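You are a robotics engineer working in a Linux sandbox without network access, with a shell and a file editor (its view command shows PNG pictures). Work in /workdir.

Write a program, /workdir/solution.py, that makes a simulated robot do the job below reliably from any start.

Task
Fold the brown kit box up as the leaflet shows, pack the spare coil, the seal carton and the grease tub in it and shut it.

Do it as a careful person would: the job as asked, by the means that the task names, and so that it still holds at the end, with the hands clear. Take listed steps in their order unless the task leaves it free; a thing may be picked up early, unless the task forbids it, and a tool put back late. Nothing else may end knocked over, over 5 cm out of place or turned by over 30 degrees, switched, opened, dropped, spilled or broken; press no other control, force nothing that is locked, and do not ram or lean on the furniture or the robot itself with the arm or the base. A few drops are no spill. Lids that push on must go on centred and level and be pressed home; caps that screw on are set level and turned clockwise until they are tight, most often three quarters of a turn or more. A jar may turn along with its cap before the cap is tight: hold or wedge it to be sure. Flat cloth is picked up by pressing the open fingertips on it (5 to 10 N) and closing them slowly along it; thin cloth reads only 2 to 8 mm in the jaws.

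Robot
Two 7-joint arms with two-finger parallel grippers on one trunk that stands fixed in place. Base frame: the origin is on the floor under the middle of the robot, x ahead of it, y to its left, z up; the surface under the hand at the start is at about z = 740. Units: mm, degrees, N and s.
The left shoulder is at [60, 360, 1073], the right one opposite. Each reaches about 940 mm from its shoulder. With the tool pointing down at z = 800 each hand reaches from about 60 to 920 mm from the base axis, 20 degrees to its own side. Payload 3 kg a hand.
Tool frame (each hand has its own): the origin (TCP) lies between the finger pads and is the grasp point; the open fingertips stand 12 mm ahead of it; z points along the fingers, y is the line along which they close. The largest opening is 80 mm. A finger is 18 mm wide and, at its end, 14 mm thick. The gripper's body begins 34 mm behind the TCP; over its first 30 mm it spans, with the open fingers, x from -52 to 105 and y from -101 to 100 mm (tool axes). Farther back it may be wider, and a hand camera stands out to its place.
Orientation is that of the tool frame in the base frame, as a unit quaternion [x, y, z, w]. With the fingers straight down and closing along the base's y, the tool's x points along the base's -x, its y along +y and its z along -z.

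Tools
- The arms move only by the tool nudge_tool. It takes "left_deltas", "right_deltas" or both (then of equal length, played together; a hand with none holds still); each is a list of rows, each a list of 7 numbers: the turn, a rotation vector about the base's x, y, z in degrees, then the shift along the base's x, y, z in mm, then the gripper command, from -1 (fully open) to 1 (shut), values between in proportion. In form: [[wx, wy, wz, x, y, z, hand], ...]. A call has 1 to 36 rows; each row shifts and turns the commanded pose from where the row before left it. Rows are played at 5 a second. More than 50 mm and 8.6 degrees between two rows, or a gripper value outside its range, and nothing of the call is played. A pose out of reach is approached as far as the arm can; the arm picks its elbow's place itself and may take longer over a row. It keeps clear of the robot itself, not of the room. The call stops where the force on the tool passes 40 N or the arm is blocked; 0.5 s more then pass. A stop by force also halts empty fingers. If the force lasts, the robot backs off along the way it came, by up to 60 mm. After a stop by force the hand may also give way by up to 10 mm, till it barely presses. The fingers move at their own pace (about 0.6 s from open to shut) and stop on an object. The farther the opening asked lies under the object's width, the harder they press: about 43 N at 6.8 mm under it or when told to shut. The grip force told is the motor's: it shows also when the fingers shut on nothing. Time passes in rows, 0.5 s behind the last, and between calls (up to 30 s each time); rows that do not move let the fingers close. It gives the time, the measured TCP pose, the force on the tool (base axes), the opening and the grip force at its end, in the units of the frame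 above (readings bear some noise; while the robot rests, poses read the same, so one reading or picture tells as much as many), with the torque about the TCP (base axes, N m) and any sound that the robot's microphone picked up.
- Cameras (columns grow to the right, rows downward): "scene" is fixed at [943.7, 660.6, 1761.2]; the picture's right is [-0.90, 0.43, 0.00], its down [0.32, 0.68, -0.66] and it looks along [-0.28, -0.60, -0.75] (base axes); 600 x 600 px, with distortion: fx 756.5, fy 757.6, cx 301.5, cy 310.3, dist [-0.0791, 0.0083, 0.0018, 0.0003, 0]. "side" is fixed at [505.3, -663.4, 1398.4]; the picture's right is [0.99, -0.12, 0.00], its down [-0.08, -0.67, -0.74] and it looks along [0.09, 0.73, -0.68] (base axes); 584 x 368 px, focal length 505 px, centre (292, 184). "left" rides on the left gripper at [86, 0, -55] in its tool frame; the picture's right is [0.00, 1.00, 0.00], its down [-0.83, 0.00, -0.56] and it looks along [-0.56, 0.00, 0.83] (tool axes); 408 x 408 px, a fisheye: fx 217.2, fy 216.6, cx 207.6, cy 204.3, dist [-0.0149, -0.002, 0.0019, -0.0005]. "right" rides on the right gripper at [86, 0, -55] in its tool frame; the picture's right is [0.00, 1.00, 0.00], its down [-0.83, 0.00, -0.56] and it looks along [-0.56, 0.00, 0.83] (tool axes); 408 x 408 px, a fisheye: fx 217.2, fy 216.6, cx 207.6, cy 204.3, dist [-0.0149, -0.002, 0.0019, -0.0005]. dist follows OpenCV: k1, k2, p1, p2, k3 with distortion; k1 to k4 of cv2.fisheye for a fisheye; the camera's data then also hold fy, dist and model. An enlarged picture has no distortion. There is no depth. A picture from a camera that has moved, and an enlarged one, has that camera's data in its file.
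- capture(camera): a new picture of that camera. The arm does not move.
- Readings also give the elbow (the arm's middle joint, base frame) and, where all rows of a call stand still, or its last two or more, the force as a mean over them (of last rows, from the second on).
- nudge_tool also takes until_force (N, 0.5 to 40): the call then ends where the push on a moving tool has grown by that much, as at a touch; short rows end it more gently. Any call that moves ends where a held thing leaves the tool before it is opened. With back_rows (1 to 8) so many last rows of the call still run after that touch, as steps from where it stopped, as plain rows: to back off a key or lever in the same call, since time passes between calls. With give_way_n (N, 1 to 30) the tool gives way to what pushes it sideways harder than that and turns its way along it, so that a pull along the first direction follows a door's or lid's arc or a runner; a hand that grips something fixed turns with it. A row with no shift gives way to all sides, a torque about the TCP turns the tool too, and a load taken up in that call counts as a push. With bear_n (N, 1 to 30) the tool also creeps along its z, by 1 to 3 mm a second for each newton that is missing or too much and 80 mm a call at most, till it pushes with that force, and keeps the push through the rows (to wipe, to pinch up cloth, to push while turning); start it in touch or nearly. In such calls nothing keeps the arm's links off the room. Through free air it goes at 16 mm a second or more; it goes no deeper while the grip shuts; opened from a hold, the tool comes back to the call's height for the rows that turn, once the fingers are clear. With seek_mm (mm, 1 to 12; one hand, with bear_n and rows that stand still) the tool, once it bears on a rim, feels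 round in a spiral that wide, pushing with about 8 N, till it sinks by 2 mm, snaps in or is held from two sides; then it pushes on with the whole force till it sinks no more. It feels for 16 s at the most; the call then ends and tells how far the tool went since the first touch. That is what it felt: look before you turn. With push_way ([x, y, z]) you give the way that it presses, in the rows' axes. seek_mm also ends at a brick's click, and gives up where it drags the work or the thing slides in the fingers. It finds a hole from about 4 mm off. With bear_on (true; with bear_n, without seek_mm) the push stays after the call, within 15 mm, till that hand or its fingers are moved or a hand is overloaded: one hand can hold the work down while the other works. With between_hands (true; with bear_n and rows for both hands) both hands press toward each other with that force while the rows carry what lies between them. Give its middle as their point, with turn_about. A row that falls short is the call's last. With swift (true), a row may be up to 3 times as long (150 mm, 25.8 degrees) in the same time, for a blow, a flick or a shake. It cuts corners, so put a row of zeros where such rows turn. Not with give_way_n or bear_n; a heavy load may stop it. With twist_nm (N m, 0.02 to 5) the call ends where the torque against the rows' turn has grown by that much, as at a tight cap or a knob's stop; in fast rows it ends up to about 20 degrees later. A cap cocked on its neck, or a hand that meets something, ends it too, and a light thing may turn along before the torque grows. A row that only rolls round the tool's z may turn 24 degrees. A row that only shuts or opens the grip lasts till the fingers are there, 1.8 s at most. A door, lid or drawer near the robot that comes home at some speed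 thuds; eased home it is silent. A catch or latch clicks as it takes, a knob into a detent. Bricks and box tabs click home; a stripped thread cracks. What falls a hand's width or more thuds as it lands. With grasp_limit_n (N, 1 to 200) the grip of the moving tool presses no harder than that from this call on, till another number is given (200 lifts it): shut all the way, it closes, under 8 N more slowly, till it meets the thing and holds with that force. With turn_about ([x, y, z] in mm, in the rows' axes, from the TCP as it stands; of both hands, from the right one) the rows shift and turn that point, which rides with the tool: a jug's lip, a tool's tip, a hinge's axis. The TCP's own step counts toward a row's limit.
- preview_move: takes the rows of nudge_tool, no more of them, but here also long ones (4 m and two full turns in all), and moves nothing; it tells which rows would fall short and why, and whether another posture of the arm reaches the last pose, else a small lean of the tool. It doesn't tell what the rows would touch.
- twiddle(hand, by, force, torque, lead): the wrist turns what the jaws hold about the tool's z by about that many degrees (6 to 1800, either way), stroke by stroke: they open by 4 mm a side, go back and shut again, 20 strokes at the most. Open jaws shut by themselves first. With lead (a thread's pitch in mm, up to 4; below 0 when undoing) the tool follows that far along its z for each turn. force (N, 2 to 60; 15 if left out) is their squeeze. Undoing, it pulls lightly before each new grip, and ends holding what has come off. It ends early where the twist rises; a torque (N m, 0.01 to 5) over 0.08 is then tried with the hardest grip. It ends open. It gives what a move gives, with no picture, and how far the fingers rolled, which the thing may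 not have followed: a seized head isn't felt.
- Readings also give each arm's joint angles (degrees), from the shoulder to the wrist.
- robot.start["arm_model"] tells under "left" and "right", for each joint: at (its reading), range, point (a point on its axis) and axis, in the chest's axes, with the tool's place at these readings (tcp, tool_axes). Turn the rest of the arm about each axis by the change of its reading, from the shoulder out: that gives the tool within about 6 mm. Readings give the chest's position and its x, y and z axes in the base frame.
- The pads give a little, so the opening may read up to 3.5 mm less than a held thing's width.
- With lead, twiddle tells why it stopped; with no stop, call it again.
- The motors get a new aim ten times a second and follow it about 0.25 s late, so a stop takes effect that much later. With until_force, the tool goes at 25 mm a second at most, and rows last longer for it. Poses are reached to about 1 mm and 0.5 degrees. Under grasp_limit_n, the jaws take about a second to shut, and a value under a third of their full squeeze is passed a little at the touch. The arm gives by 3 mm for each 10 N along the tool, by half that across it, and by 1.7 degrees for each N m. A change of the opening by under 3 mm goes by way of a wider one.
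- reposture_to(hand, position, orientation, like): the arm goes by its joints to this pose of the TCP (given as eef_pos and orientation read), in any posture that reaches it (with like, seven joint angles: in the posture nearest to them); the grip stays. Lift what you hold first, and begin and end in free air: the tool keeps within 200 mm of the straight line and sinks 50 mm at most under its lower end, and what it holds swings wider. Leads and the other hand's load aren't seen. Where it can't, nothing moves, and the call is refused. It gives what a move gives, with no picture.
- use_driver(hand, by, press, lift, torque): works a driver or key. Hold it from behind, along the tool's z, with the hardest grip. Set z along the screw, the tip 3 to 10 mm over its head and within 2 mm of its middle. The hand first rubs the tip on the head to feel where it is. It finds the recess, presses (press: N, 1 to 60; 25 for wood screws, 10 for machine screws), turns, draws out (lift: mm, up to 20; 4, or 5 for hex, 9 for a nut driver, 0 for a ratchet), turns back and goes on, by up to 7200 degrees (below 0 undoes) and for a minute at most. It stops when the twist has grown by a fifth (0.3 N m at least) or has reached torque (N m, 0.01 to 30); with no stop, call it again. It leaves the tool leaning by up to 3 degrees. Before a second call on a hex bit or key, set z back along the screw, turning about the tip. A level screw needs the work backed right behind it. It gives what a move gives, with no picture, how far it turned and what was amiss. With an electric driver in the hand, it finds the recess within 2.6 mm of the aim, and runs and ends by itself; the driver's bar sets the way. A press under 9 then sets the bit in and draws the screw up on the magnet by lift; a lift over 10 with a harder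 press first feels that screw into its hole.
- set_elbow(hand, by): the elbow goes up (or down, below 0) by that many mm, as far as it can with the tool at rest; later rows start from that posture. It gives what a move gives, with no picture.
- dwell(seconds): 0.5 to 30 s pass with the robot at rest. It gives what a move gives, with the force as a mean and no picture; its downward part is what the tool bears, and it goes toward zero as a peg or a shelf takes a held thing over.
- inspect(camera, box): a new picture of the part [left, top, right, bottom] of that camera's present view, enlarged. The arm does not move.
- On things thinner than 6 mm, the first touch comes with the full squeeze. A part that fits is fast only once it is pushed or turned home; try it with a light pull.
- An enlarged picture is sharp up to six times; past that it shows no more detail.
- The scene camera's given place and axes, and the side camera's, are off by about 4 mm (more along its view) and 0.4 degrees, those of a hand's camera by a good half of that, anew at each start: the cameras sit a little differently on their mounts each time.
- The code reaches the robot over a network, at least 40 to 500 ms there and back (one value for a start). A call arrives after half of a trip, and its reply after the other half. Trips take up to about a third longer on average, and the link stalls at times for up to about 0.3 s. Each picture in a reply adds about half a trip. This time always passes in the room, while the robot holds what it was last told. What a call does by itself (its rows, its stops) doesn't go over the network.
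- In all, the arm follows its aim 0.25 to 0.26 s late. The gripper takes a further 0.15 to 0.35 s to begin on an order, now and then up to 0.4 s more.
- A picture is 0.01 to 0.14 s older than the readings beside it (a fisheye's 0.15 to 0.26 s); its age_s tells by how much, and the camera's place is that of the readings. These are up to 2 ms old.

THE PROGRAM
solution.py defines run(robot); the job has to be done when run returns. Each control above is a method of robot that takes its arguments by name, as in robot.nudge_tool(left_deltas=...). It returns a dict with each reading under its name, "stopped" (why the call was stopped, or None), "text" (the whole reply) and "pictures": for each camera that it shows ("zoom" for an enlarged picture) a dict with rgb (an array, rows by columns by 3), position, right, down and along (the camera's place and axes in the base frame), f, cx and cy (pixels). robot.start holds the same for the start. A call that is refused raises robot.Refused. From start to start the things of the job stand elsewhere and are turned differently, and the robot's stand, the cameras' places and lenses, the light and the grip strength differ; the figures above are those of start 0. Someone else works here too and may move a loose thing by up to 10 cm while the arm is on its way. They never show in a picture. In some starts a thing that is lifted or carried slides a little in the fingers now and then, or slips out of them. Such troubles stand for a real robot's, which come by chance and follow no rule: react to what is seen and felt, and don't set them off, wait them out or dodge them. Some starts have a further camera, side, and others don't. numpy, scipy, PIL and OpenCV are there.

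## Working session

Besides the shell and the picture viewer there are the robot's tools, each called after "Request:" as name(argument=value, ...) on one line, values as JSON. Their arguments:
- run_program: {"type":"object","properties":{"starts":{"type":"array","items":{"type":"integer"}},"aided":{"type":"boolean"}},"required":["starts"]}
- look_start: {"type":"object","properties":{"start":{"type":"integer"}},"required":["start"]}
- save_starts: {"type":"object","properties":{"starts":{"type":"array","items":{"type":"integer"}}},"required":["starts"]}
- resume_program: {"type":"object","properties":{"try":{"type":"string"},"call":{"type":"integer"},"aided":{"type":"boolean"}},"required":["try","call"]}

Start 0 reads:
time_s: 0.0
left_eef_pos: [503.8, 248.2, 1048.3]
left_orientation: [0.0, 1.0, 0.0, 0.0]
left_force: [0.5, -0.2, 0.7]
left_wrist_torque: [-0.01, 0.01, 0.02]
left_gripper_width: 79.7
left_grasp_force: 0.0
left_joint angles: [5.8, -14.0, 8.1, 137.5, 2.3, 56.4, 12.4]
left_elbow: [61.9, 349.5, 1398.9]
right_eef_pos: [539.1, -240.8, 1024.3]
right_orientation: [0.0, 1.0, 0.0, 0.0]
right_force: [-0.1, -0.1, 0.6]
right_wrist_torque: [0.0, 0.01, 0.03]
right_gripper_width: 79.9
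right_grasp_force: 0.1
right_joint angles: [8.4, -6.1, 5.5, 132.9, 0.7, 53.1, 13.4]
right_elbow: [104.5, -345.6, 1395.5]
chest position: [0.0, 0.0, 1072.9]
chest axes: [[1.0, 0.0004, 0.0], [-0.0004, 1.0, 0.0], [0.0, 0.0, 1.0]]
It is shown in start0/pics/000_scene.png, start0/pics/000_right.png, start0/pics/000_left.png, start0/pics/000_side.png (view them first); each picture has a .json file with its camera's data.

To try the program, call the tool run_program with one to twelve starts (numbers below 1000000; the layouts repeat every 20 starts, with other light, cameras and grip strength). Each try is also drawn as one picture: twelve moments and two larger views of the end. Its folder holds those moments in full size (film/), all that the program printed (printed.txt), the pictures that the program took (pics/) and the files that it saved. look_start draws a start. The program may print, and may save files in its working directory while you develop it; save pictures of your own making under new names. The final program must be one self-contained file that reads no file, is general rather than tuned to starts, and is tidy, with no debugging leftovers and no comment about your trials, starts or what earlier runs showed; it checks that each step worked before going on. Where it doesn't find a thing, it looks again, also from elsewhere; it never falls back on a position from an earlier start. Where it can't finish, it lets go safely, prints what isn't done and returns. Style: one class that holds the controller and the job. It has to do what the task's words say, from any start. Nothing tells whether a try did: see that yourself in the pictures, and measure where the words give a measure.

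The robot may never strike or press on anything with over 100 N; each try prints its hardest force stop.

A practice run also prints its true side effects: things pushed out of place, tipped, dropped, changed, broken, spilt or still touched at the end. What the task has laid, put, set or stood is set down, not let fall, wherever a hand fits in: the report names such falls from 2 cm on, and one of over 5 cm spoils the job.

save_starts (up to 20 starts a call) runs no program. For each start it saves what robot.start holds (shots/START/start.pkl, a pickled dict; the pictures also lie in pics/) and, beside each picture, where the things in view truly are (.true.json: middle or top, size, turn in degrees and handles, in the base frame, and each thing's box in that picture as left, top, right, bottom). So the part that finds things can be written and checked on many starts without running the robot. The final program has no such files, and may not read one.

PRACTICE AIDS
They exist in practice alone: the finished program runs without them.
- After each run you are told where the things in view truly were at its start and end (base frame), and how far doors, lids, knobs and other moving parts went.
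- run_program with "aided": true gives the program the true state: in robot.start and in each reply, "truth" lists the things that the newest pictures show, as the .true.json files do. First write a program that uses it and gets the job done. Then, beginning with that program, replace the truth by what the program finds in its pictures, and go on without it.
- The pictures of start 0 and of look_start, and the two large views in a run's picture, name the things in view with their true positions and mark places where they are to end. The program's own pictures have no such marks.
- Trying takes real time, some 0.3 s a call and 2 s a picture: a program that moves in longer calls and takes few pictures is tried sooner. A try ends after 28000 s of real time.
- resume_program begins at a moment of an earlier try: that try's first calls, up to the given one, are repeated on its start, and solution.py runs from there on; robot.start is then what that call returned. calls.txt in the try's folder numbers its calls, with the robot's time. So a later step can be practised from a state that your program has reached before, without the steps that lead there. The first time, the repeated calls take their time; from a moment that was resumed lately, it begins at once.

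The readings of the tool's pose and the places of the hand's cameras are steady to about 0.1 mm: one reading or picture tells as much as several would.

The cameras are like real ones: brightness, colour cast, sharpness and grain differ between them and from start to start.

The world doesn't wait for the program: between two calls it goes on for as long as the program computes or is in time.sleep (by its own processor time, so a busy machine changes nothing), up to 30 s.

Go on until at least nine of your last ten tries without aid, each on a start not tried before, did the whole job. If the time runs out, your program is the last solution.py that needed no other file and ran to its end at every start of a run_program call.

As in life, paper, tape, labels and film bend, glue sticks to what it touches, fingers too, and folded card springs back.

```bash
cd /workdir; ls -laR . | head -50; cat start0/pics/*.json; nproc; free -g; python3 -c "import cv2, scipy, numpy; print(cv2.__version__, scipy.__version__, numpy.__version__)"
```

```text
.:
total 16
drwxr-xr-x  4 agent agent 4096 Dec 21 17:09 .
drwxr-xr-x 22 root  root  4096 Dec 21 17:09 ..
drwxr-xr-x  2 agent agent 4096 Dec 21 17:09 pics
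drwxr-xr-x  3 agent agent 4096 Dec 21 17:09 start0

./pics:
total 8
drwxr-xr-x 2 agent agent 4096 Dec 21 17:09 .
drwxr-xr-x 4 agent agent 4096 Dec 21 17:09 ..

./start0:
total 12
drwxr-xr-x 3 agent agent 4096 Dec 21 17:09 .
drwxr-xr-x 4 agent agent 4096 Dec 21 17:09 ..
drwxr-xr-x 2 agent agent 4096 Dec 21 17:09 pics

./start0/pics:
total 1296
drwxr-xr-x 2 agent agent   4096 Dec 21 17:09 .
drwxr-xr-x 3 agent agent   4096 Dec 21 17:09 ..
-rw-r--r-- 1 agent agent    272 Jan  1  1970 000_left.json
-rw-r--r-- 1 agent agent 232909 Jan  1  1970 000_left.png
-rw-r--r-- 1 agent agent    270 Jan  1  1970 000_right.json
-rw-r--r-- 1 agent agent 220970 Jan  1  1970 000_right.png
-rw-r--r-- 1 agent agent    274 Jan  1  1970 000_scene.json
-rw-r--r-- 1 agent agent 506787 Jan  1  1970 000_scene.png
-rw-r--r-- 1 agent agent    197 Jan  1  1970 000_side.json
-rw-r--r-- 1 agent agent 335880 Jan  1  1970 000_side.png
{"position": [418.7, 248.7, 1102.8], "right": [-0.0002, 1.0, -0.0003], "down": [0.8266, 0.0003, 0.5627], "along": [0.5627, -0.0002, -0.8266], "f": 217.2, "cx": 207.6, "cy": 204.3, "fy": 216.6, "dist": [-0.0149, -0.002, 0.0019, -0.0005], "model": "fisheye", "age_s": 0.193}{"position": [453.2, -240.6, 1080.6], "right": [-0.0004, 1.0, -0.0003], "down": [0.8265, 0.0005, 0.5629], "along": [0.5629, -0.0, -0.8265], "f": 217.2, "cx": 207.6, "cy": 204.3, "fy": 216.6, "dist": [-0.0149, -0.002, 0.0019, -0.0005], "model": "fisheye", "age_s": 0.231}{"position": [943.7, 660.6, 1761.2], "right": [-0.9036, 0.4283, 0.0], "down": [0.3207, 0.6767, -0.6627], "along": [-0.2838, -0.5988, -0.7489], "f": 756.5, "cx": 301.5, "cy": 310.3, "fy": 757.6, "dist": [-0.0791, 0.0083, 0.0018, 0.0003, 0], "model": "radial", "age_s": 0.067}{"position": [505.3, -663.4, 1398.4], "right": [0.9928, -0.1202, 0.0], "down":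 [-0.0813, -0.6714, -0.7366], "along": [0.0885, 0.7313, -0.6763], "f": 505.0, "cx": 292.0, "cy": 184.0, "age_s": 0.077}2
               total        used        free      shared  buff/cache   available
Mem:               3           0           3           0           0           3
Swap:              0           0           0
4.12.0 1.16.1 2.3.5
```

View /workdir/start0/pics/000_scene.png

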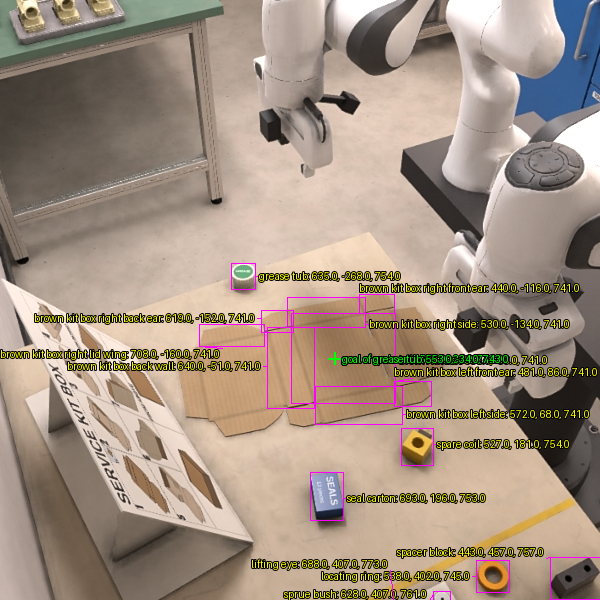

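View /workdir/start0/pics/000_right.png

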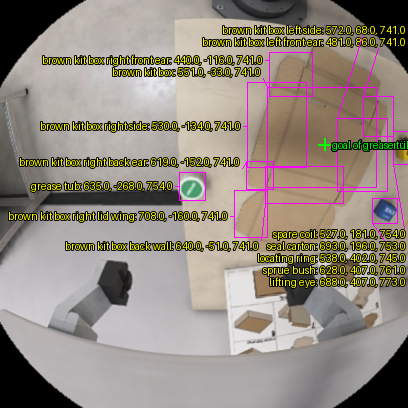

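View /workdir/start0/pics/000_left.png

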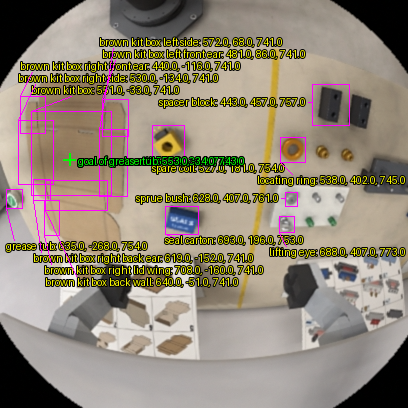

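View /workdir/start0/pics/000_side.png

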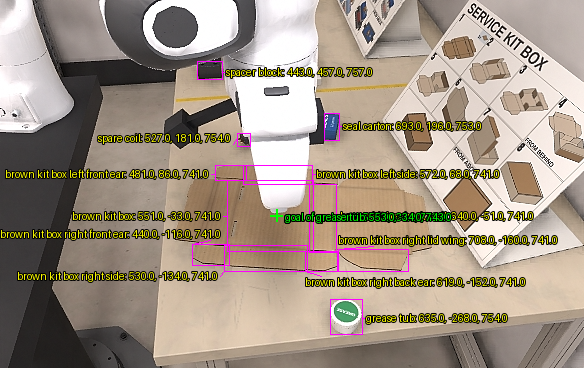

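Request:
save_starts(starts=[0,1,2,3,4,5,6,7,8,9,10,11,12,13,14,15,16,17,18,19])

```text
shots/0: start.pkl, pics/000_scene.true.json, pics/000_right.true.json, pics/000_left.true.json, pics/000_side.true.json
shots/1: start.pkl, pics/000_scene.true.json, pics/000_right.true.json, pics/000_left.true.json, pics/000_side.true.json
shots/2: start.pkl, pics/000_scene.true.json, pics/000_right.true.json, pics/000_left.true.json, pics/000_side.true.json
shots/3: start.pkl, pics/000_scene.true.json, pics/000_right.true.json, pics/000_left.true.json, pics/000_side.true.json
shots/4: start.pkl, pics/000_scene.true.json, pics/000_right.true.json, pics/000_left.true.json, pics/000_side.true.json
shots/5: start.pkl, pics/000_scene.true.json, pics/000_right.true.json, pics/000_left.true.json, pics/000_side.true.json
shots/6: start.pkl, pics/000_scene.true.json, pics/000_right.true.json, pics/000_left.true.json, pics/000_side.true.json
shots/7: start.pkl, pics/000_scene.true.json, pics/000_right.true.json, pics/000_left.true.json, pics/000_side.true.json
shots/8: start.pkl, pics/000_scene.true.json, pics/000_right.true.json, pics/000_left.true.json, pics/000_side.true.json
shots/9: start.pkl, pics/000_scene.true.json, pics/000_right.true.json, pics/000_left.true.json, pics/000_side.true.json
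shots/10: start.pkl, pics/000_scene.true.json, pics/000_right.true.json, pics/000_left.true.json, pics/000_side.true.json
shots/11: start.pkl, pics/000_scene.true.json, pics/000_right.true.json, pics/000_left.true.json, pics/000_side.true.json
shots/12: start.pkl, pics/000_scene.true.json, pics/000_right.true.json, pics/000_left.true.json, pics/000_side.true.json
shots/13: start.pkl, pics/000_scene.true.json, pics/000_right.true.json, pics/000_left.true.json, pics/000_side.true.json
shots/14: start.pkl, pics/000_scene.true.json, pics/000_right.true.json, pics/000_left.true.json, pics/000_side.true.json
shots/15: start.pkl, pics/000_scene.true.json, pics/000_right.true.json, pics/000_left.true.json, pics/000_side.true.json
shots/16: start.pkl, pics/000_scene.true.json, pics/000_right.true.json, pics/000_left.true.json, pics/000_side.true.json
shots/17: start.pkl, pics/000_scene.true.json, pics/000_right.true.json, pics/000_left.true.json, pics/000_side.true.json
shots/18: start.pkl, pics/000_scene.true.json, pics/000_right.true.json, pics/000_left.true.json, pics/000_side.true.json
shots/19: start.pkl, pics/000_scene.true.json, pics/000_right.true.json, pics/000_left.true.json, pics/000_side.true.json
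```

```bash
cd /workdir; ls shots/0 shots/0/pics; cat shots/0/pics/000_scene.true.json; echo; python3 -c "
import pickle
d=pickle.load(open('shots/0/start.pkl','rb'))
for k,v in d.items():
    if k=='pictures':
        for c,p in v.items(): print(c,{a:(b.shape if a=='rgb' else b) for a,b in p.items()})
    else: print(k,repr(v))
"; pip list 2>/dev/null
```

```text
shots/0:
pics
start.pkl

shots/0/pics:
000_left.json
000_left.png
000_left.true.json
000_right.json
000_right.png
000_right.true.json
000_scene.json
000_scene.png
000_scene.true.json
000_side.json
000_side.png
000_side.true.json
{"time_s": 0.0, "things": [{"name": "brown kit box", "centre": [551.0, -33.0, 741.0], "size": [163.0, 138.0, 3.0], "yaw": -101.0, "tilt": 0, "foot_top_z": [740.0, 743.0], "box": [291, 313, 395, 403]}, {"name": "spare coil", "centre": [527.0, 181.0, 754.0], "size": [36.0, 44.0, 28.0], "yaw": 120.0, "tilt": 0, "foot_top_z": [740.0, 768.0], "box": [401, 428, 433, 465]}, {"name": "brown kit box inside", "top": [553.0, -34.0, 743.0], "size": [136.0, 101.0], "yaw": -101.0}, {"name": "seal carton", "centre": [693.0, 196.0, 753.0], "size": [60.0, 40.0, 26.0], "yaw": 73.0, "tilt": 0, "foot_top_z": [740.0, 766.0], "box": [310, 472, 343, 520]}, {"name": "grease tub", "centre": [635.0, -268.0, 754.0], "size": [44.0, 44.0, 27.0], "yaw": 151.0, "tilt": 0, "foot_top_z": [740.0, 767.0], "box": [231, 263, 255, 289]}, {"name": "brown kit box right side", "centre": [530.0, -134.0, 741.0], "moves": "turns", "axis": [-0.98, 0.2, 0.0], "pivot": [535.0, -113.0, 741.0], "now": 0.0, "shut_open": [90.0, 0.0], "box": [287, 297, 365, 327]}, {"name": "brown kit box right back ear", "centre": [619.0, -152.0, 741.0], "handles": [[637.0, -152.0, 741.0]], "moves": "turns", "axis": [-0.2, -0.98, 0.0], "pivot": [595.0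, -148.0, 741.0], "now": 0.0, "shut_open": [90.0, 0.0], "box": [261, 310, 293, 332]}, {"name": "brown kit box right front ear", "centre": [440.0, -116.0, 741.0], "handles": [[420.0, -107.0, 741.0]], "moves": "turns", "axis": [0.2, 0.98, 0.0], "pivot": [466.0, -122.0, 741.0], "now": -0.0, "shut_open": [90.0, 0.0], "box": [359, 294, 394, 313]}, {"name": "brown kit box right lid wing", "centre": [708.0, -160.0, 741.0], "handles": [[715.0, -173.0, 741.0]], "moves": "turns", "axis": [-0.98, 0.2, 0.0], "pivot": [708.0, -144.0, 741.0], "now": 0.0, "shut_open": [90.0, 0.0], "box": [199, 324, 264, 346]}, {"name": "locating ring", "centre": [538.0, 402.0, 745.0], "size": [42.0, 42.0, 11.0], "yaw": 90.0, "tilt": 0, "foot_top_z": [740.0, 751.0], "box": [476, 560, 509, 592]}, {"name": "sprue bush", "centre": [628.0, 407.0, 761.0], "size": [22.0, 22.0, 34.0], "yaw": -90.0, "tilt": 0, "foot_top_z": [744.0, 777.0], "box": [433, 591, 450, 610]}, {"name": "brown kit box left front ear", "centre": [481.0, 86.0, 741.0], "handles": [[458.0, 82.0, 741.0]], "moves": "turns", "axis": [0.2, 0.98, 0.0], "pivot": [507.0, 82.0, 741.0], "now": -0.0, "shut_open": [90.0, 0.0], "box": [394, 381, 431, 406]}, {"name": "brown kit box back wall", "centre": [640.0, -51.0, 741.0], "moves": "turns", "axis": [-0.2, -0.98, 0.0], "pivot": [619.0, -47.0, 741.0], "now": -0.0, "shut_open": [90.0, 0.0], "box": [267, 327, 314, 408]}, {"name": "brown kit box left side", "centre": [572.0, 68.0, 741.0], "moves": "turns", "axis": [0.98, -0.2, 0.0], "pivot": [567.0, 47.0, 741.0], "now": 0.0, "shut_open": [90.0, 0.0], "box": [315, 386, 402, 424]}, {"name": "spacer block", "centre": [443.0, 457.0, 757.0], "size": [24.0, 58.0, 34.0], "yaw": -90.0, "tilt": 0, "foot_top_z": [740.0, 774.0], "box": [550, 557, 601, 599]}, {"name":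 "lifting eye", "centre": [688.0, 407.0, 773.0], "size": [35.0, 19.0, 51.0], "yaw": -90.0, "tilt": 0, "foot_top_z": [747.0, 798.0], "box": [394, 605, 411, 629]}]}
stopped None
text 'time_s: 0.0\nleft_eef_pos: [503.8, 248.2, 1048.3]\nleft_orientation: [0.0, 1.0, 0.0, 0.0]\nleft_force: [0.5, -0.2, 0.7]\nleft_wrist_torque: [-0.01, 0.01, 0.02]\nleft_gripper_width: 79.7\nleft_grasp_force: 0.0\nleft_joint angles: [5.8, -14.0, 8.1, 137.5, 2.3, 56.4, 12.4]\nleft_elbow: [61.9, 349.5, 1398.9]\nright_eef_pos: [539.1, -240.8, 1024.3]\nright_orientation: [0.0, 1.0, 0.0, 0.0]\nright_force: [-0.1, -0.1, 0.6]\nright_wrist_torque: [0.0, 0.01, 0.03]\nright_gripper_width: 79.9\nright_grasp_force: 0.1\nright_joint angles: [8.4, -6.1, 5.5, 132.9, 0.7, 53.1, 13.4]\nright_elbow: [104.5, -345.6, 1395.5]\nchest position: [0.0, 0.0, 1072.9]\nchest axes: [[1.0, 0.0004, 0.0], [-0.0004, 1.0, 0.0], [0.0, 0.0, 1.0]]'
time_s 0.0
left_eef_pos [503.8, 248.2, 1048.3]
left_orientation [0.0, 1.0, 0.0, 0.0]
left_force [0.5, -0.2, 0.7]
left_wrist_torque [-0.01, 0.01, 0.02]
left_gripper_width 79.7
left_grasp_force 0.0
left_joint angles [5.8, -14.0, 8.1, 137.5, 2.3, 56.4, 12.4]
left_elbow [61.9, 349.5, 1398.9]
right_eef_pos [539.1, -240.8, 1024.3]
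right_orientation [0.0, 1.0, 0.0, 0.0]
right_force [-0.1, -0.1, 0.6]
right_wrist_torque [0.0, 0.01, 0.03]
right_gripper_width 79.9
right_grasp_force 0.1
right_joint angles [8.4, -6.1, 5.5, 132.9, 0.7, 53.1, 13.4]
right_elbow [104.5, -345.6, 1395.5]
chest position [0.0, 0.0, 1072.9]
chest axes [[1.0, 0.0004, 0.0], [-0.0004, 1.0, 0.0], [0.0, 0.0, 1.0]]
scene {'position': array([ 943.7,  660.6, 1761.2]), 'right': array([-0.9036,  0.4283,  0.    ]), 'down': array([ 0.3207,  0.6767, -0.6627]), 'along': array([-0.2838, -0.5988, -0.7489]), 'f': 756.5, 'cx': 301.5, 'cy': 310.3, 'fy': 757.6, 'dist': array([-0.0791,  0.0083,  0.0018,  0.0003,  0.    ]), 'model': 'radial', 'age_s': 0.067, 'rgb': (600, 600, 3)}
right {'position': array([ 453.2, -240.6, 1080.6]), 'right': array([-4.e-04,  1.e+00, -3.e-04]), 'down': array([8.265e-01, 5.000e-04, 5.629e-01]), 'along': array([ 0.5629, -0.    , -0.8265]), 'f': 217.2, 'cx': 207.6, 'cy': 204.3, 'fy': 216.6, 'dist': array([-0.0149, -0.002 ,  0.0019, -0.0005]), 'model': 'fisheye', 'age_s': 0.231, 'rgb': (408, 408, 3)}
left {'position': array([ 418.7,  248.7, 1102.8]), 'right': array([-2.e-04,  1.e+00, -3.e-04]), 'down': array([8.266e-01, 3.000e-04, 5.627e-01]), 'along': array([ 5.627e-01, -2.000e-04, -8.266e-01]), 'f': 217.2, 'cx': 207.6, 'cy': 204.3, 'fy': 216.6, 'dist': array([-0.0149, -0.002 ,  0.0019, -0.0005]), 'model': 'fisheye', 'age_s': 0.193, 'rgb': (408, 408, 3)}
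side {'position': array([ 505.3, -663.4, 1398.4]), 'right': array([ 0.9928, -0.1202,  0.    ]), 'down': array([-0.0813, -0.6714, -0.7366]), 'along': array([ 0.0885,  0.7313, -0.6763]), 'f': 505.0, 'cx': 292.0, 'cy': 184.0, 'age_s': 0.077, 'rgb': (368, 584, 3)}
arm_model {'left': {'at': [5.81, -13.97, 8.06, 137.5, 2.33, 56.37, 12.36], 'range': [[-164.0, 164.0], [-99.0, 99.0], [-164.0, 164.0], [6.0, 174.0], [-164.0, 164.0], [-33.0, 179.0], [-209.0, 119.0]], 'point': [[60.0, 360.0, 0.0], [60.0, 360.0, 0.0], [-15.9, 367.7, 306.6], [61.8, 348.2, 326.4], [418.0, 266.8, 182.3], [418.0, 266.8, 182.3], [503.9, 248.0, 75.3]], 'axis': [[0.0, 0.0, -1.0], [0.1013, 0.9949, 0.0], [0.2402, -0.0245, -0.9704], [0.2356, 0.9713, 0.0339], [-0.8133, 0.178, 0.5539], [0.2138, 0.9769, 0.0], [0.0, 0.0, 1.0]], 'slides': [False, False, False, False, False, False, False], 'tcp': [503.9, 248.0, -24.7], 'tool_axes': [[-1.0, -0.0003, 0.0], [-0.0003, 1.0, 0.0], [0.0, 0.0, -1.0]]}, 'right': {'at': [8.39, -6.06, 5.48, 132.9, 0.72, 53.13, 13.38], 'range': [[-164.0, 164.0], [-99.0, 99.0], [-164.0, 164.0], [6.0, 174.0], [-164.0, 164.0], [-33.0, 179.0], [-209.0, 119.0]], 'point': [[60.0, -360.0, 0.0], [60.0, -360.0, 0.0], [27.0, -364.9, 314.2], [106.6, -345.2, 322.9], [453.4, -261.5, 158.5], [453.4, -261.5, 158.5], [539.0, -241.1, 51.5]], 'axis': [[0.0, 0.0, 1.0], [-0.1459, 0.9893, 0.0], [-0.1044, -0.0154, 0.9944], [-0.2392, 0.9709, -0.0101], [0.7782, 0.1855, -0.6], [-0.2318, 0.9728, 0.0], [0.0, 0.0, -1.0]], 'slides': [False, False, False, False, False, False, False], 'tcp': [539.0, -241.1, -48.5], 'tool_axes': [[-1.0, -0.0003, 0.0], [-0.0003, 1.0, 0.0], [0.0, 0.0, -1.0]]}}
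```

```bash
cd /workdir; cat > solution.py <<'EOF'
import numpy as np
from PIL import Image
def run(robot):
    def sv(r,n):
        for k,p in r['pictures'].items():
            print(n,k,p['rgb'].shape,{a:b for a,b in p.items() if a!='rgb'})
    sv(robot.inspect(camera='side',box=[380,0,584,204]),'a')
    sv(robot.inspect(camera='side',box=[380,110,584,290]),'b')
    sv(robot.inspect(camera='scene',box=[170,270,440,450]),'c')
    # look at the leaflet with the right hand
    rows=[[0,-4,0,10,20,5,-1]]*8
    r=robot.nudge_tool(right_deltas=rows)
    print(r['text'])
    sv(r,'d')
    sv(robot.capture(camera='right'),'e')
    for box in ([140,100,340,300],[140,200,340,400],[200,150,300,250]):
        sv(robot.inspect(camera='right',box=box),'f')
EOF
python3 - <<'EOF'
from PIL import Image
ims=[Image.open(f'/workdir/shots/{i}/pics/000_scene.png') for i in range(20)]
for k in range(2):
    W=Image.new('RGB',(400*4,400*3))
    for j in range(10):
        W.paste(ims[k*10+j].resize((400,400)),((j%4)*400,(j//4)*400))
    W.save(f'/tmp/m{k}.png')
EOF
```

```text
(no output)
```

Request:
run_program(starts=[0], aided=true)

```text
start 0: the program ran to its end; ended at 6 s after 8 calls; force stops 0; side effects: none; picture: runs/002_start0/film.png
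truly, at the start (base frame, mm): brown kit box middle [551.0, -33.0, 741.0], turned -101.0 degrees; spare coil middle [527.0, 181.0, 754.0], turned 120.0 degrees; brown kit box inside top [553.0, -34.0, 743.0], turned -101.0 degrees; seal carton middle [693.0, 196.0, 753.0], turned 73.0 degrees; grease tub middle [635.0, -268.0, 754.0], turned 151.0 degrees; brown kit box right side middle [530.0, -134.0, 741.0], turned to 0.0 degrees (shut 90.0, open 0.0); brown kit box right back ear middle [619.0, -152.0, 741.0], turned to 0.0 degrees (shut 90.0, open 0.0); brown kit box right front ear middle [440.0, -116.0, 741.0], turned to -0.0 degrees (shut 90.0, open 0.0); brown kit box right lid wing middle [708.0, -160.0, 741.0], turned to 0.0 degrees (shut 90.0, open 0.0); locating ring middle [538.0, 402.0, 745.0], turned 90.0 degrees; sprue bush middle [628.0, 407.0, 761.0], turned -90.0 degrees; brown kit box left front ear middle [481.0, 86.0, 741.0], turned to -0.0 degrees (shut 90.0, open 0.0); brown kit box back wall middle [640.0, -51.0, 741.0], turned to -0.0 degrees (shut 90.0, open 0.0); brown kit box left side middle [572.0, 68.0, 741.0], turned to 0.0 degrees (shut 90.0, open 0.0); spacer block middle [443.0, 457.0, 757.0], turned -90.0 degrees; lifting eye middle [688.0, 407.0, 773.0], turned -90.0 degrees
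truly, at the end (base frame, mm): brown kit box middle [551.0, -33.0, 741.0], turned -101.0 degrees; spare coil middle [527.0, 181.0, 754.0], turned 120.0 degrees; brown kit box inside top [553.0, -34.0, 743.0], turned -101.0 degrees; seal carton middle [693.0, 196.0, 753.0], turned 73.0 degrees; grease tub middle [635.0, -268.0, 754.0], turned 151.0 degrees; brown kit box back wall middle [640.0, -51.0, 741.0], turned to -0.0 degrees (shut 90.0, open 0.0); brown kit box right back ear middle [619.0, -152.0, 741.0], turned to 0.0 degrees (shut 90.0, open 0.0); brown kit box right side middle [530.0, -134.0, 741.0], turned to 0.0 degrees (shut 90.0, open 0.0); locating ring middle [538.0, 402.0, 745.0], turned 90.0 degrees; brown kit box lid middle [724.0, -68.0, 741.0], turned to 0.0 degrees (shut 90.0, open 0.0); brown kit box right lid wing middle [708.0, -160.0, 741.0], turned to 0.0 degrees (shut 90.0, open 0.0); sprue bush middle [628.0, 407.0, 761.0], turned -90.0 degrees; brown kit box left front ear middle [481.0, 86.0, 741.0], turned to -0.0 degrees (shut 90.0, open 0.0); brown kit box left back ear middle [660.0, 50.0, 741.0], turned to 0.0 degrees (shut 90.0, open 0.0); brown kit box left side middle [572.0, 68.0, 741.0], turned to 0.0 degrees (shut 90.0, open 0.0); brown kit box left lid wing middle [745.0, 22.0, 741.0], turned to 0.0 degrees (shut 90.0, open 0.0)
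truly, parts that move: brown kit box right side turns from 90 (shut) to 0 (open) degrees: 0 at the start, 0 to 0 on the way, 0 at the end; brown kit box right back ear turns from 90 (shut) to 0 (open) degrees: 0 at the start, 0 to 0 on the way, 0 at the end; brown kit box right front ear turns from 90 (shut) to 0 (open) degrees: -0 at the start, -0 to -0 on the way, -0 at the end; brown kit box right lid wing turns from 90 (shut) to 0 (open) degrees: 0 at the start, 0 to 0 on the way, 0 at the end; brown kit box left front ear turns from 90 (shut) to 0 (open) degrees: -0 at the start, -0 to -0 on the way, -0 at the end; brown kit box back wall turns from 90 (shut) to 0 (open) degrees: -0 at the start, -0 to -0 on the way, -0 at the end; brown kit box left side turns from 90 (shut) to 0 (open) degrees: 0 at the start, 0 to 0 on the way, 0 at the end; brown kit box lid turns from 90 (shut) to 0 (open) degrees: 0 at the start, 0 to 0 on the way, 0 at the end
-0.6763]), 'f': 910.9, 'cx': 57.3, 'cy': 331.9, 'age_s': 0.087}
b zoom (368, 584, 3) {'position': array([ 505.3, -663.4, 1398.4]), 'right': array([ 0.9928, -0.1202,  0.    ]), 'down': array([-0.0813, -0.6714, -0.7366]), 'along': array([ 0.0885,  0.7313, -0.6763]), 'f': 1032.4, 'cx': -13.0, 'cy': 151.3, 'age_s': 0.081}
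c zoom (600, 600, 3) {'position': array([ 943.7,  660.6, 1761.2]), 'right': array([-0.9036,  0.4283,  0.    ]), 'down': array([ 0.3207,  0.6767, -0.6627]), 'along': array([-0.2838, -0.5988, -0.7489]), 'f': 1673.3, 'cx': 292.2, 'cy': 189.7, 'age_s': 0.075}
time_s: 3.7
left_eef_pos: [503.9, 247.8, 1048.4]
left_orientation: [0.0, 1.0, 0.0, 0.0]
left_force: [-0.3, -1.0, 0.2]
left_wrist_torque: [-0.01, 0.02, -0.01]
left_gripper_width: 79.7
left_grasp_force: 0.0
left_joint angles: [5.8, -14.0, 8.1, 137.5, 2.3, 56.4, 12.4]
left_elbow: [61.9, 349.5, 1398.9]
right_eef_pos: [617.2, -79.9, 1066.0]
right_orientation: [0.001, 0.962, 0.0, 0.275]
right_force: [-1.6, -0.3, 0.5]
right_wrist_torque: [0.01, -0.01, 0.05]
right_gripper_width: 79.9
right_grasp_force: 0.0
right_joint angles: [13.9, 3.4, 13.8, 124.3, -33.7, 27.6, 54.3]
right_elbow: [150.3, -319.3, 1383.7]
right joints allow a turn about the tool's z of: [60.0, -260.0]
chest position: [-0.1, -0.1, 1072.9]
chest axes: [[1.0, 0.0, 0.0001], [0.0, 1.0, 0.0001], [-0.0001, -0.0001, 1.0]]
e right (408, 408, 3) {'position': array([ 515.7,  -79.7, 1068.8]), 'right': array([5.0e-04, 1.0e+00, 2.1e-03]), 'down': array([ 0.4047, -0.0021,  0.9144]), 'along': array([ 9.144e-01,  4.000e-04, -4.047e-01]), 'f': 217.2, 'cx': 207.6, 'cy': 204.3, 'fy': 216.6, 'dist': array([-0.0149, -0.002 ,  0.0019, -0.0005]), 'model': 'fisheye', 'age_s': 0.227}
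f zoom (408, 408, 3) {'position': array([ 515.6,  -79.8, 1068.8]), 'right': array([4.0e-04, 1.0e+00, 2.3e-03]), 'down': array([ 0.4048, -0.0023,  0.9144]), 'along': array([ 9.144e-01,  6.000e-04, -4.048e-01]), 'f': 347.0, 'cx': 129.1, 'cy': 214.3, 'age_s': 0.207}
f zoom (408, 408, 3) {'position': array([ 515.6,  -79.8, 1068.8]), 'right': array([3.0e-04, 1.0e+00, 2.2e-03]), 'down': array([ 0.4049, -0.0021,  0.9143]), 'along': array([ 9.143e-01,  6.000e-04, -4.049e-01]), 'f': 240.5, 'cx': 125.0, 'cy': 5.4, 'age_s': 0.201}
f zoom (408, 408, 3) {'position': array([ 515.6,  -79.8, 1068.8]), 'right': array([4.0e-04, 1.0e+00, 2.1e-03]), 'down': array([ 0.4049, -0.0021,  0.9143]), 'along': array([ 9.143e-01,  5.000e-04, -4.049e-01]), 'f': 810.8, 'cx': 29.7, 'cy': 222.0, 'age_s': 0.214}
```

View /tmp/m0.png

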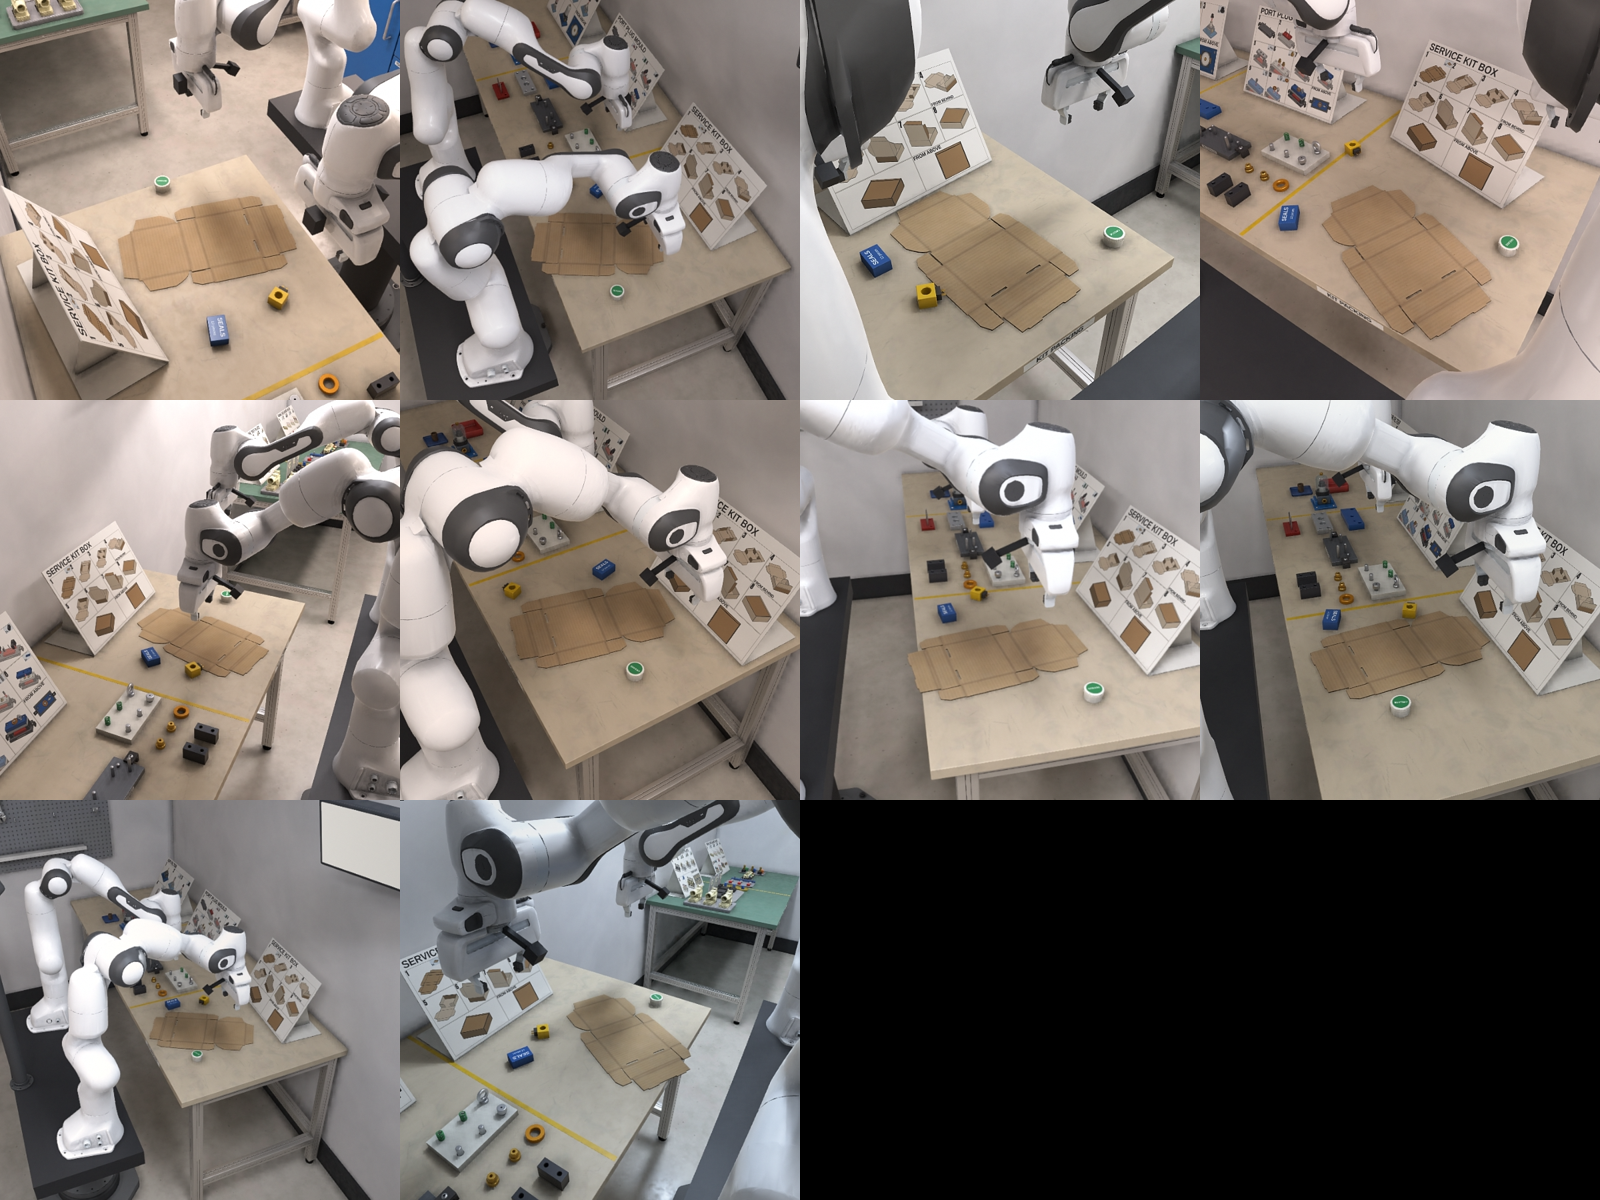

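```bash
cd /workdir; ls runs runs/002_start0 runs/002_start0/pics runs/002_start0/film; cat runs/002_start0/calls.txt
```

```text
runs:
002_start0

runs/002_start0:
calls.txt
film
film.png
pics
printed.txt
solution.py

runs/002_start0/film:
00_0s.png
01_0s.png
02_0s.png
03_6s.png
04_6s.png
05_6s.png
06_6s.png
07_6s.png
08_6s.png
09_6s.png
10_6s.png
11_6s.png

runs/002_start0/pics:
000_left.json
000_left.png
000_right.json
000_right.png
000_scene.json
000_scene.png
000_side.json
000_side.png
001_zoom.json
001_zoom.png
002_zoom.json
002_zoom.png
003_zoom.json
003_zoom.png
005_right.json
005_right.png
006_zoom.json
006_zoom.png
007_zoom.json
007_zoom.png
008_zoom.json
008_zoom.png
1 0.2 s inspect
2 0.7 s inspect
3 1.1 s inspect
4 3.7 s nudge_tool
5 4.1 s capture
6 4.5 s inspect
7 5.0 s inspect
8 5.5 s inspect
```

View /workdir/runs/002_start0/film.png

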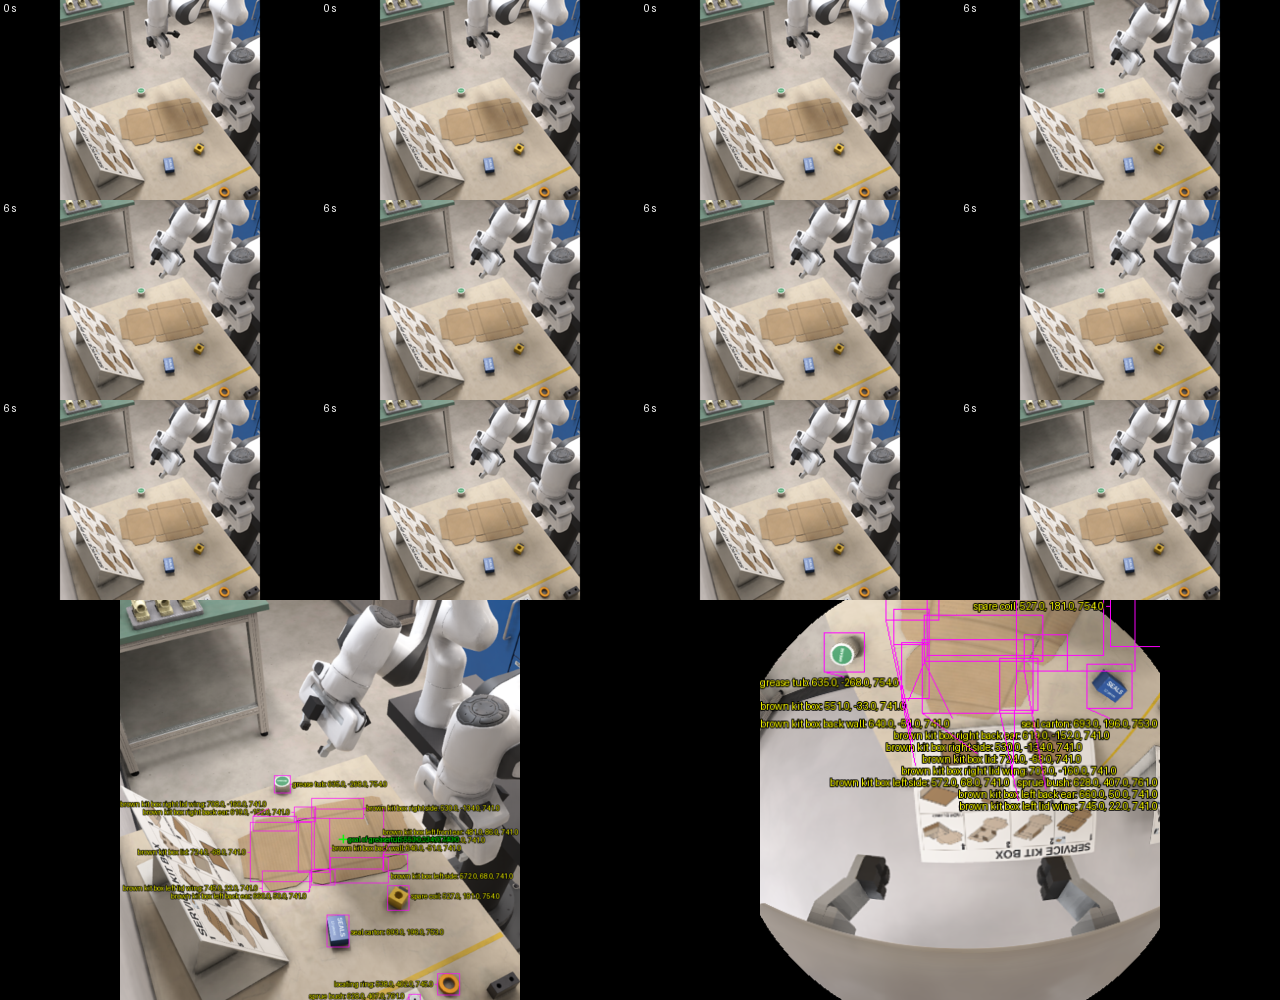

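```bash
cd /workdir; cat > solution.py <<'EOF'
import numpy as np
from PIL import Image
def run(robot):
    rows=[[0,-4,0,20,20,-10,-1]]*8
    r=robot.nudge_tool(right_deltas=rows)
    robot.capture(camera='right')
    robot.inspect(camera='right',box=[130,90,370,330])
    for y in (110,165,220):
        for x in (150,200,250,300):
            robot.inspect(camera='right',box=[x-10,y-10,x+70,y+70])
EOF
```

```text
(no output)
```

Request:
run_program(starts=[0])

```text
start 0: the program ran to its end; ended at 9 s after 15 calls; force stops 0; side effects: none; picture: runs/003_start0/film.png
truly, at the start (base frame, mm): brown kit box middle [551.0, -33.0, 741.0], turned -101.0 degrees; spare coil middle [527.0, 181.0, 754.0], turned 120.0 degrees; brown kit box inside top [553.0, -34.0, 743.0], turned -101.0 degrees; seal carton middle [693.0, 196.0, 753.0], turned 73.0 degrees; grease tub middle [635.0, -268.0, 754.0], turned 151.0 degrees; brown kit box right side middle [530.0, -134.0, 741.0], turned to 0.0 degrees (shut 90.0, open 0.0); brown kit box right back ear middle [619.0, -152.0, 741.0], turned to 0.0 degrees (shut 90.0, open 0.0); brown kit box right front ear middle [440.0, -116.0, 741.0], turned to -0.0 degrees (shut 90.0, open 0.0); brown kit box right lid wing middle [708.0, -160.0, 741.0], turned to 0.0 degrees (shut 90.0, open 0.0); locating ring middle [538.0, 402.0, 745.0], turned 90.0 degrees; sprue bush middle [628.0, 407.0, 761.0], turned -90.0 degrees; brown kit box left front ear middle [481.0, 86.0, 741.0], turned to -0.0 degrees (shut 90.0, open 0.0); brown kit box back wall middle [640.0, -51.0, 741.0], turned to -0.0 degrees (shut 90.0, open 0.0); brown kit box left side middle [572.0, 68.0, 741.0], turned to 0.0 degrees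 (shut 90.0, open 0.0); spacer block middle [443.0, 457.0, 757.0], turned -90.0 degrees; lifting eye middle [688.0, 407.0, 773.0], turned -90.0 degrees
truly, at the end (base frame, mm): brown kit box middle [551.0, -33.0, 741.0], turned -101.0 degrees; spare coil middle [527.0, 181.0, 754.0], turned 120.0 degrees; brown kit box inside top [553.0, -34.0, 743.0], turned -101.0 degrees; seal carton middle [693.0, 196.0, 753.0], turned 73.0 degrees; grease tub middle [635.0, -268.0, 754.0], turned 151.0 degrees; brown kit box lid middle [724.0, -68.0, 741.0], turned to 0.0 degrees (shut 90.0, open 0.0); brown kit box back wall middle [640.0, -51.0, 741.0], turned to -0.0 degrees (shut 90.0, open 0.0); brown kit box right lid wing middle [708.0, -160.0, 741.0], turned to 0.0 degrees (shut 90.0, open 0.0); brown kit box lid flap middle [803.0, -84.0, 741.0], turned to 0.0 degrees (shut 90.0, open 0.0); brown kit box right back ear middle [619.0, -152.0, 741.0], turned to 0.0 degrees (shut 90.0, open 0.0); brown kit box left lid wing middle [745.0, 22.0, 741.0], turned to 0.0 degrees (shut 90.0, open 0.0); brown kit box left back ear middle [660.0, 50.0, 741.0], turned to 0.0 degrees (shut 90.0, open 0.0); brown kit box right side middle [530.0, -134.0, 741.0], turned to 0.0 degrees (shut 90.0, open 0.0); brown kit box left side middle [572.0, 68.0, 741.0], turned to 0.0 degrees (shut 90.0, open 0.0); leaflet middle [940.0, 20.0, 873.0], turned -82.0 degrees; brown kit box front wall middle [462.0, -15.0, 741.0], turned to -0.0 degrees (shut 90.0, open 0.0)
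truly, parts that move: brown kit box right side turns from 90 (shut) to 0 (open) degrees: 0 at the start, 0 to 0 on the way, 0 at the end; brown kit box right back ear turns from 90 (shut) to 0 (open) degrees: 0 at the start, 0 to 0 on the way, 0 at the end; brown kit box right front ear turns from 90 (shut) to 0 (open) degrees: -0 at the start, -0 to -0 on the way, -0 at the end; brown kit box right lid wing turns from 90 (shut) to 0 (open) degrees: 0 at the start, 0 to 0 on the way, 0 at the end; brown kit box left front ear turns from 90 (shut) to 0 (open) degrees: -0 at the start, -0 to -0 on the way, -0 at the end; brown kit box back wall turns from 90 (shut) to 0 (open) degrees: -0 at the start, -0 to -0 on the way, -0 at the end; brown kit box left side turns from 90 (shut) to 0 (open) degrees: 0 at the start, 0 to 0 on the way, 0 at the end; brown kit box lid turns from 90 (shut) to 0 (open) degrees: 0 at the start, 0 to 0 on the way, 0 at the end
```

```bash
cd /workdir; ls runs/003_start0/pics/*.png; python3 - <<'EOF'
from PIL import Image
import glob
fs=sorted(glob.glob('/workdir/runs/003_start0/pics/*zoom.png'))
ims=[Image.open(f).rotate(180) for f in fs[1:]][::-1]
W=Image.new('RGB',(408*4,408*3))
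for j,im in enumerate(ims):
    W.paste(im,((j%4)*408,(j//4)*408))
W.save('/tmp/m.png')
Image.open(fs[0]).rotate(180).resize((1000,1000),Image.LANCZOS).save('/tmp/m1.png')
EOF
```

```text
runs/003_start0/pics/000_left.png
runs/003_start0/pics/000_right.png
runs/003_start0/pics/000_scene.png
runs/003_start0/pics/000_side.png
runs/003_start0/pics/002_right.png
runs/003_start0/pics/003_zoom.png
runs/003_start0/pics/004_zoom.png
runs/003_start0/pics/005_zoom.png
runs/003_start0/pics/006_zoom.png
runs/003_start0/pics/007_zoom.png
runs/003_start0/pics/009_zoom.png
runs/003_start0/pics/010_zoom.png
runs/003_start0/pics/011_zoom.png
runs/003_start0/pics/012_zoom.png
runs/003_start0/pics/013_zoom.png
runs/003_start0/pics/014_zoom.png
runs/003_start0/pics/015_zoom.png
runs/003_start0/pics/016_zoom.png
```

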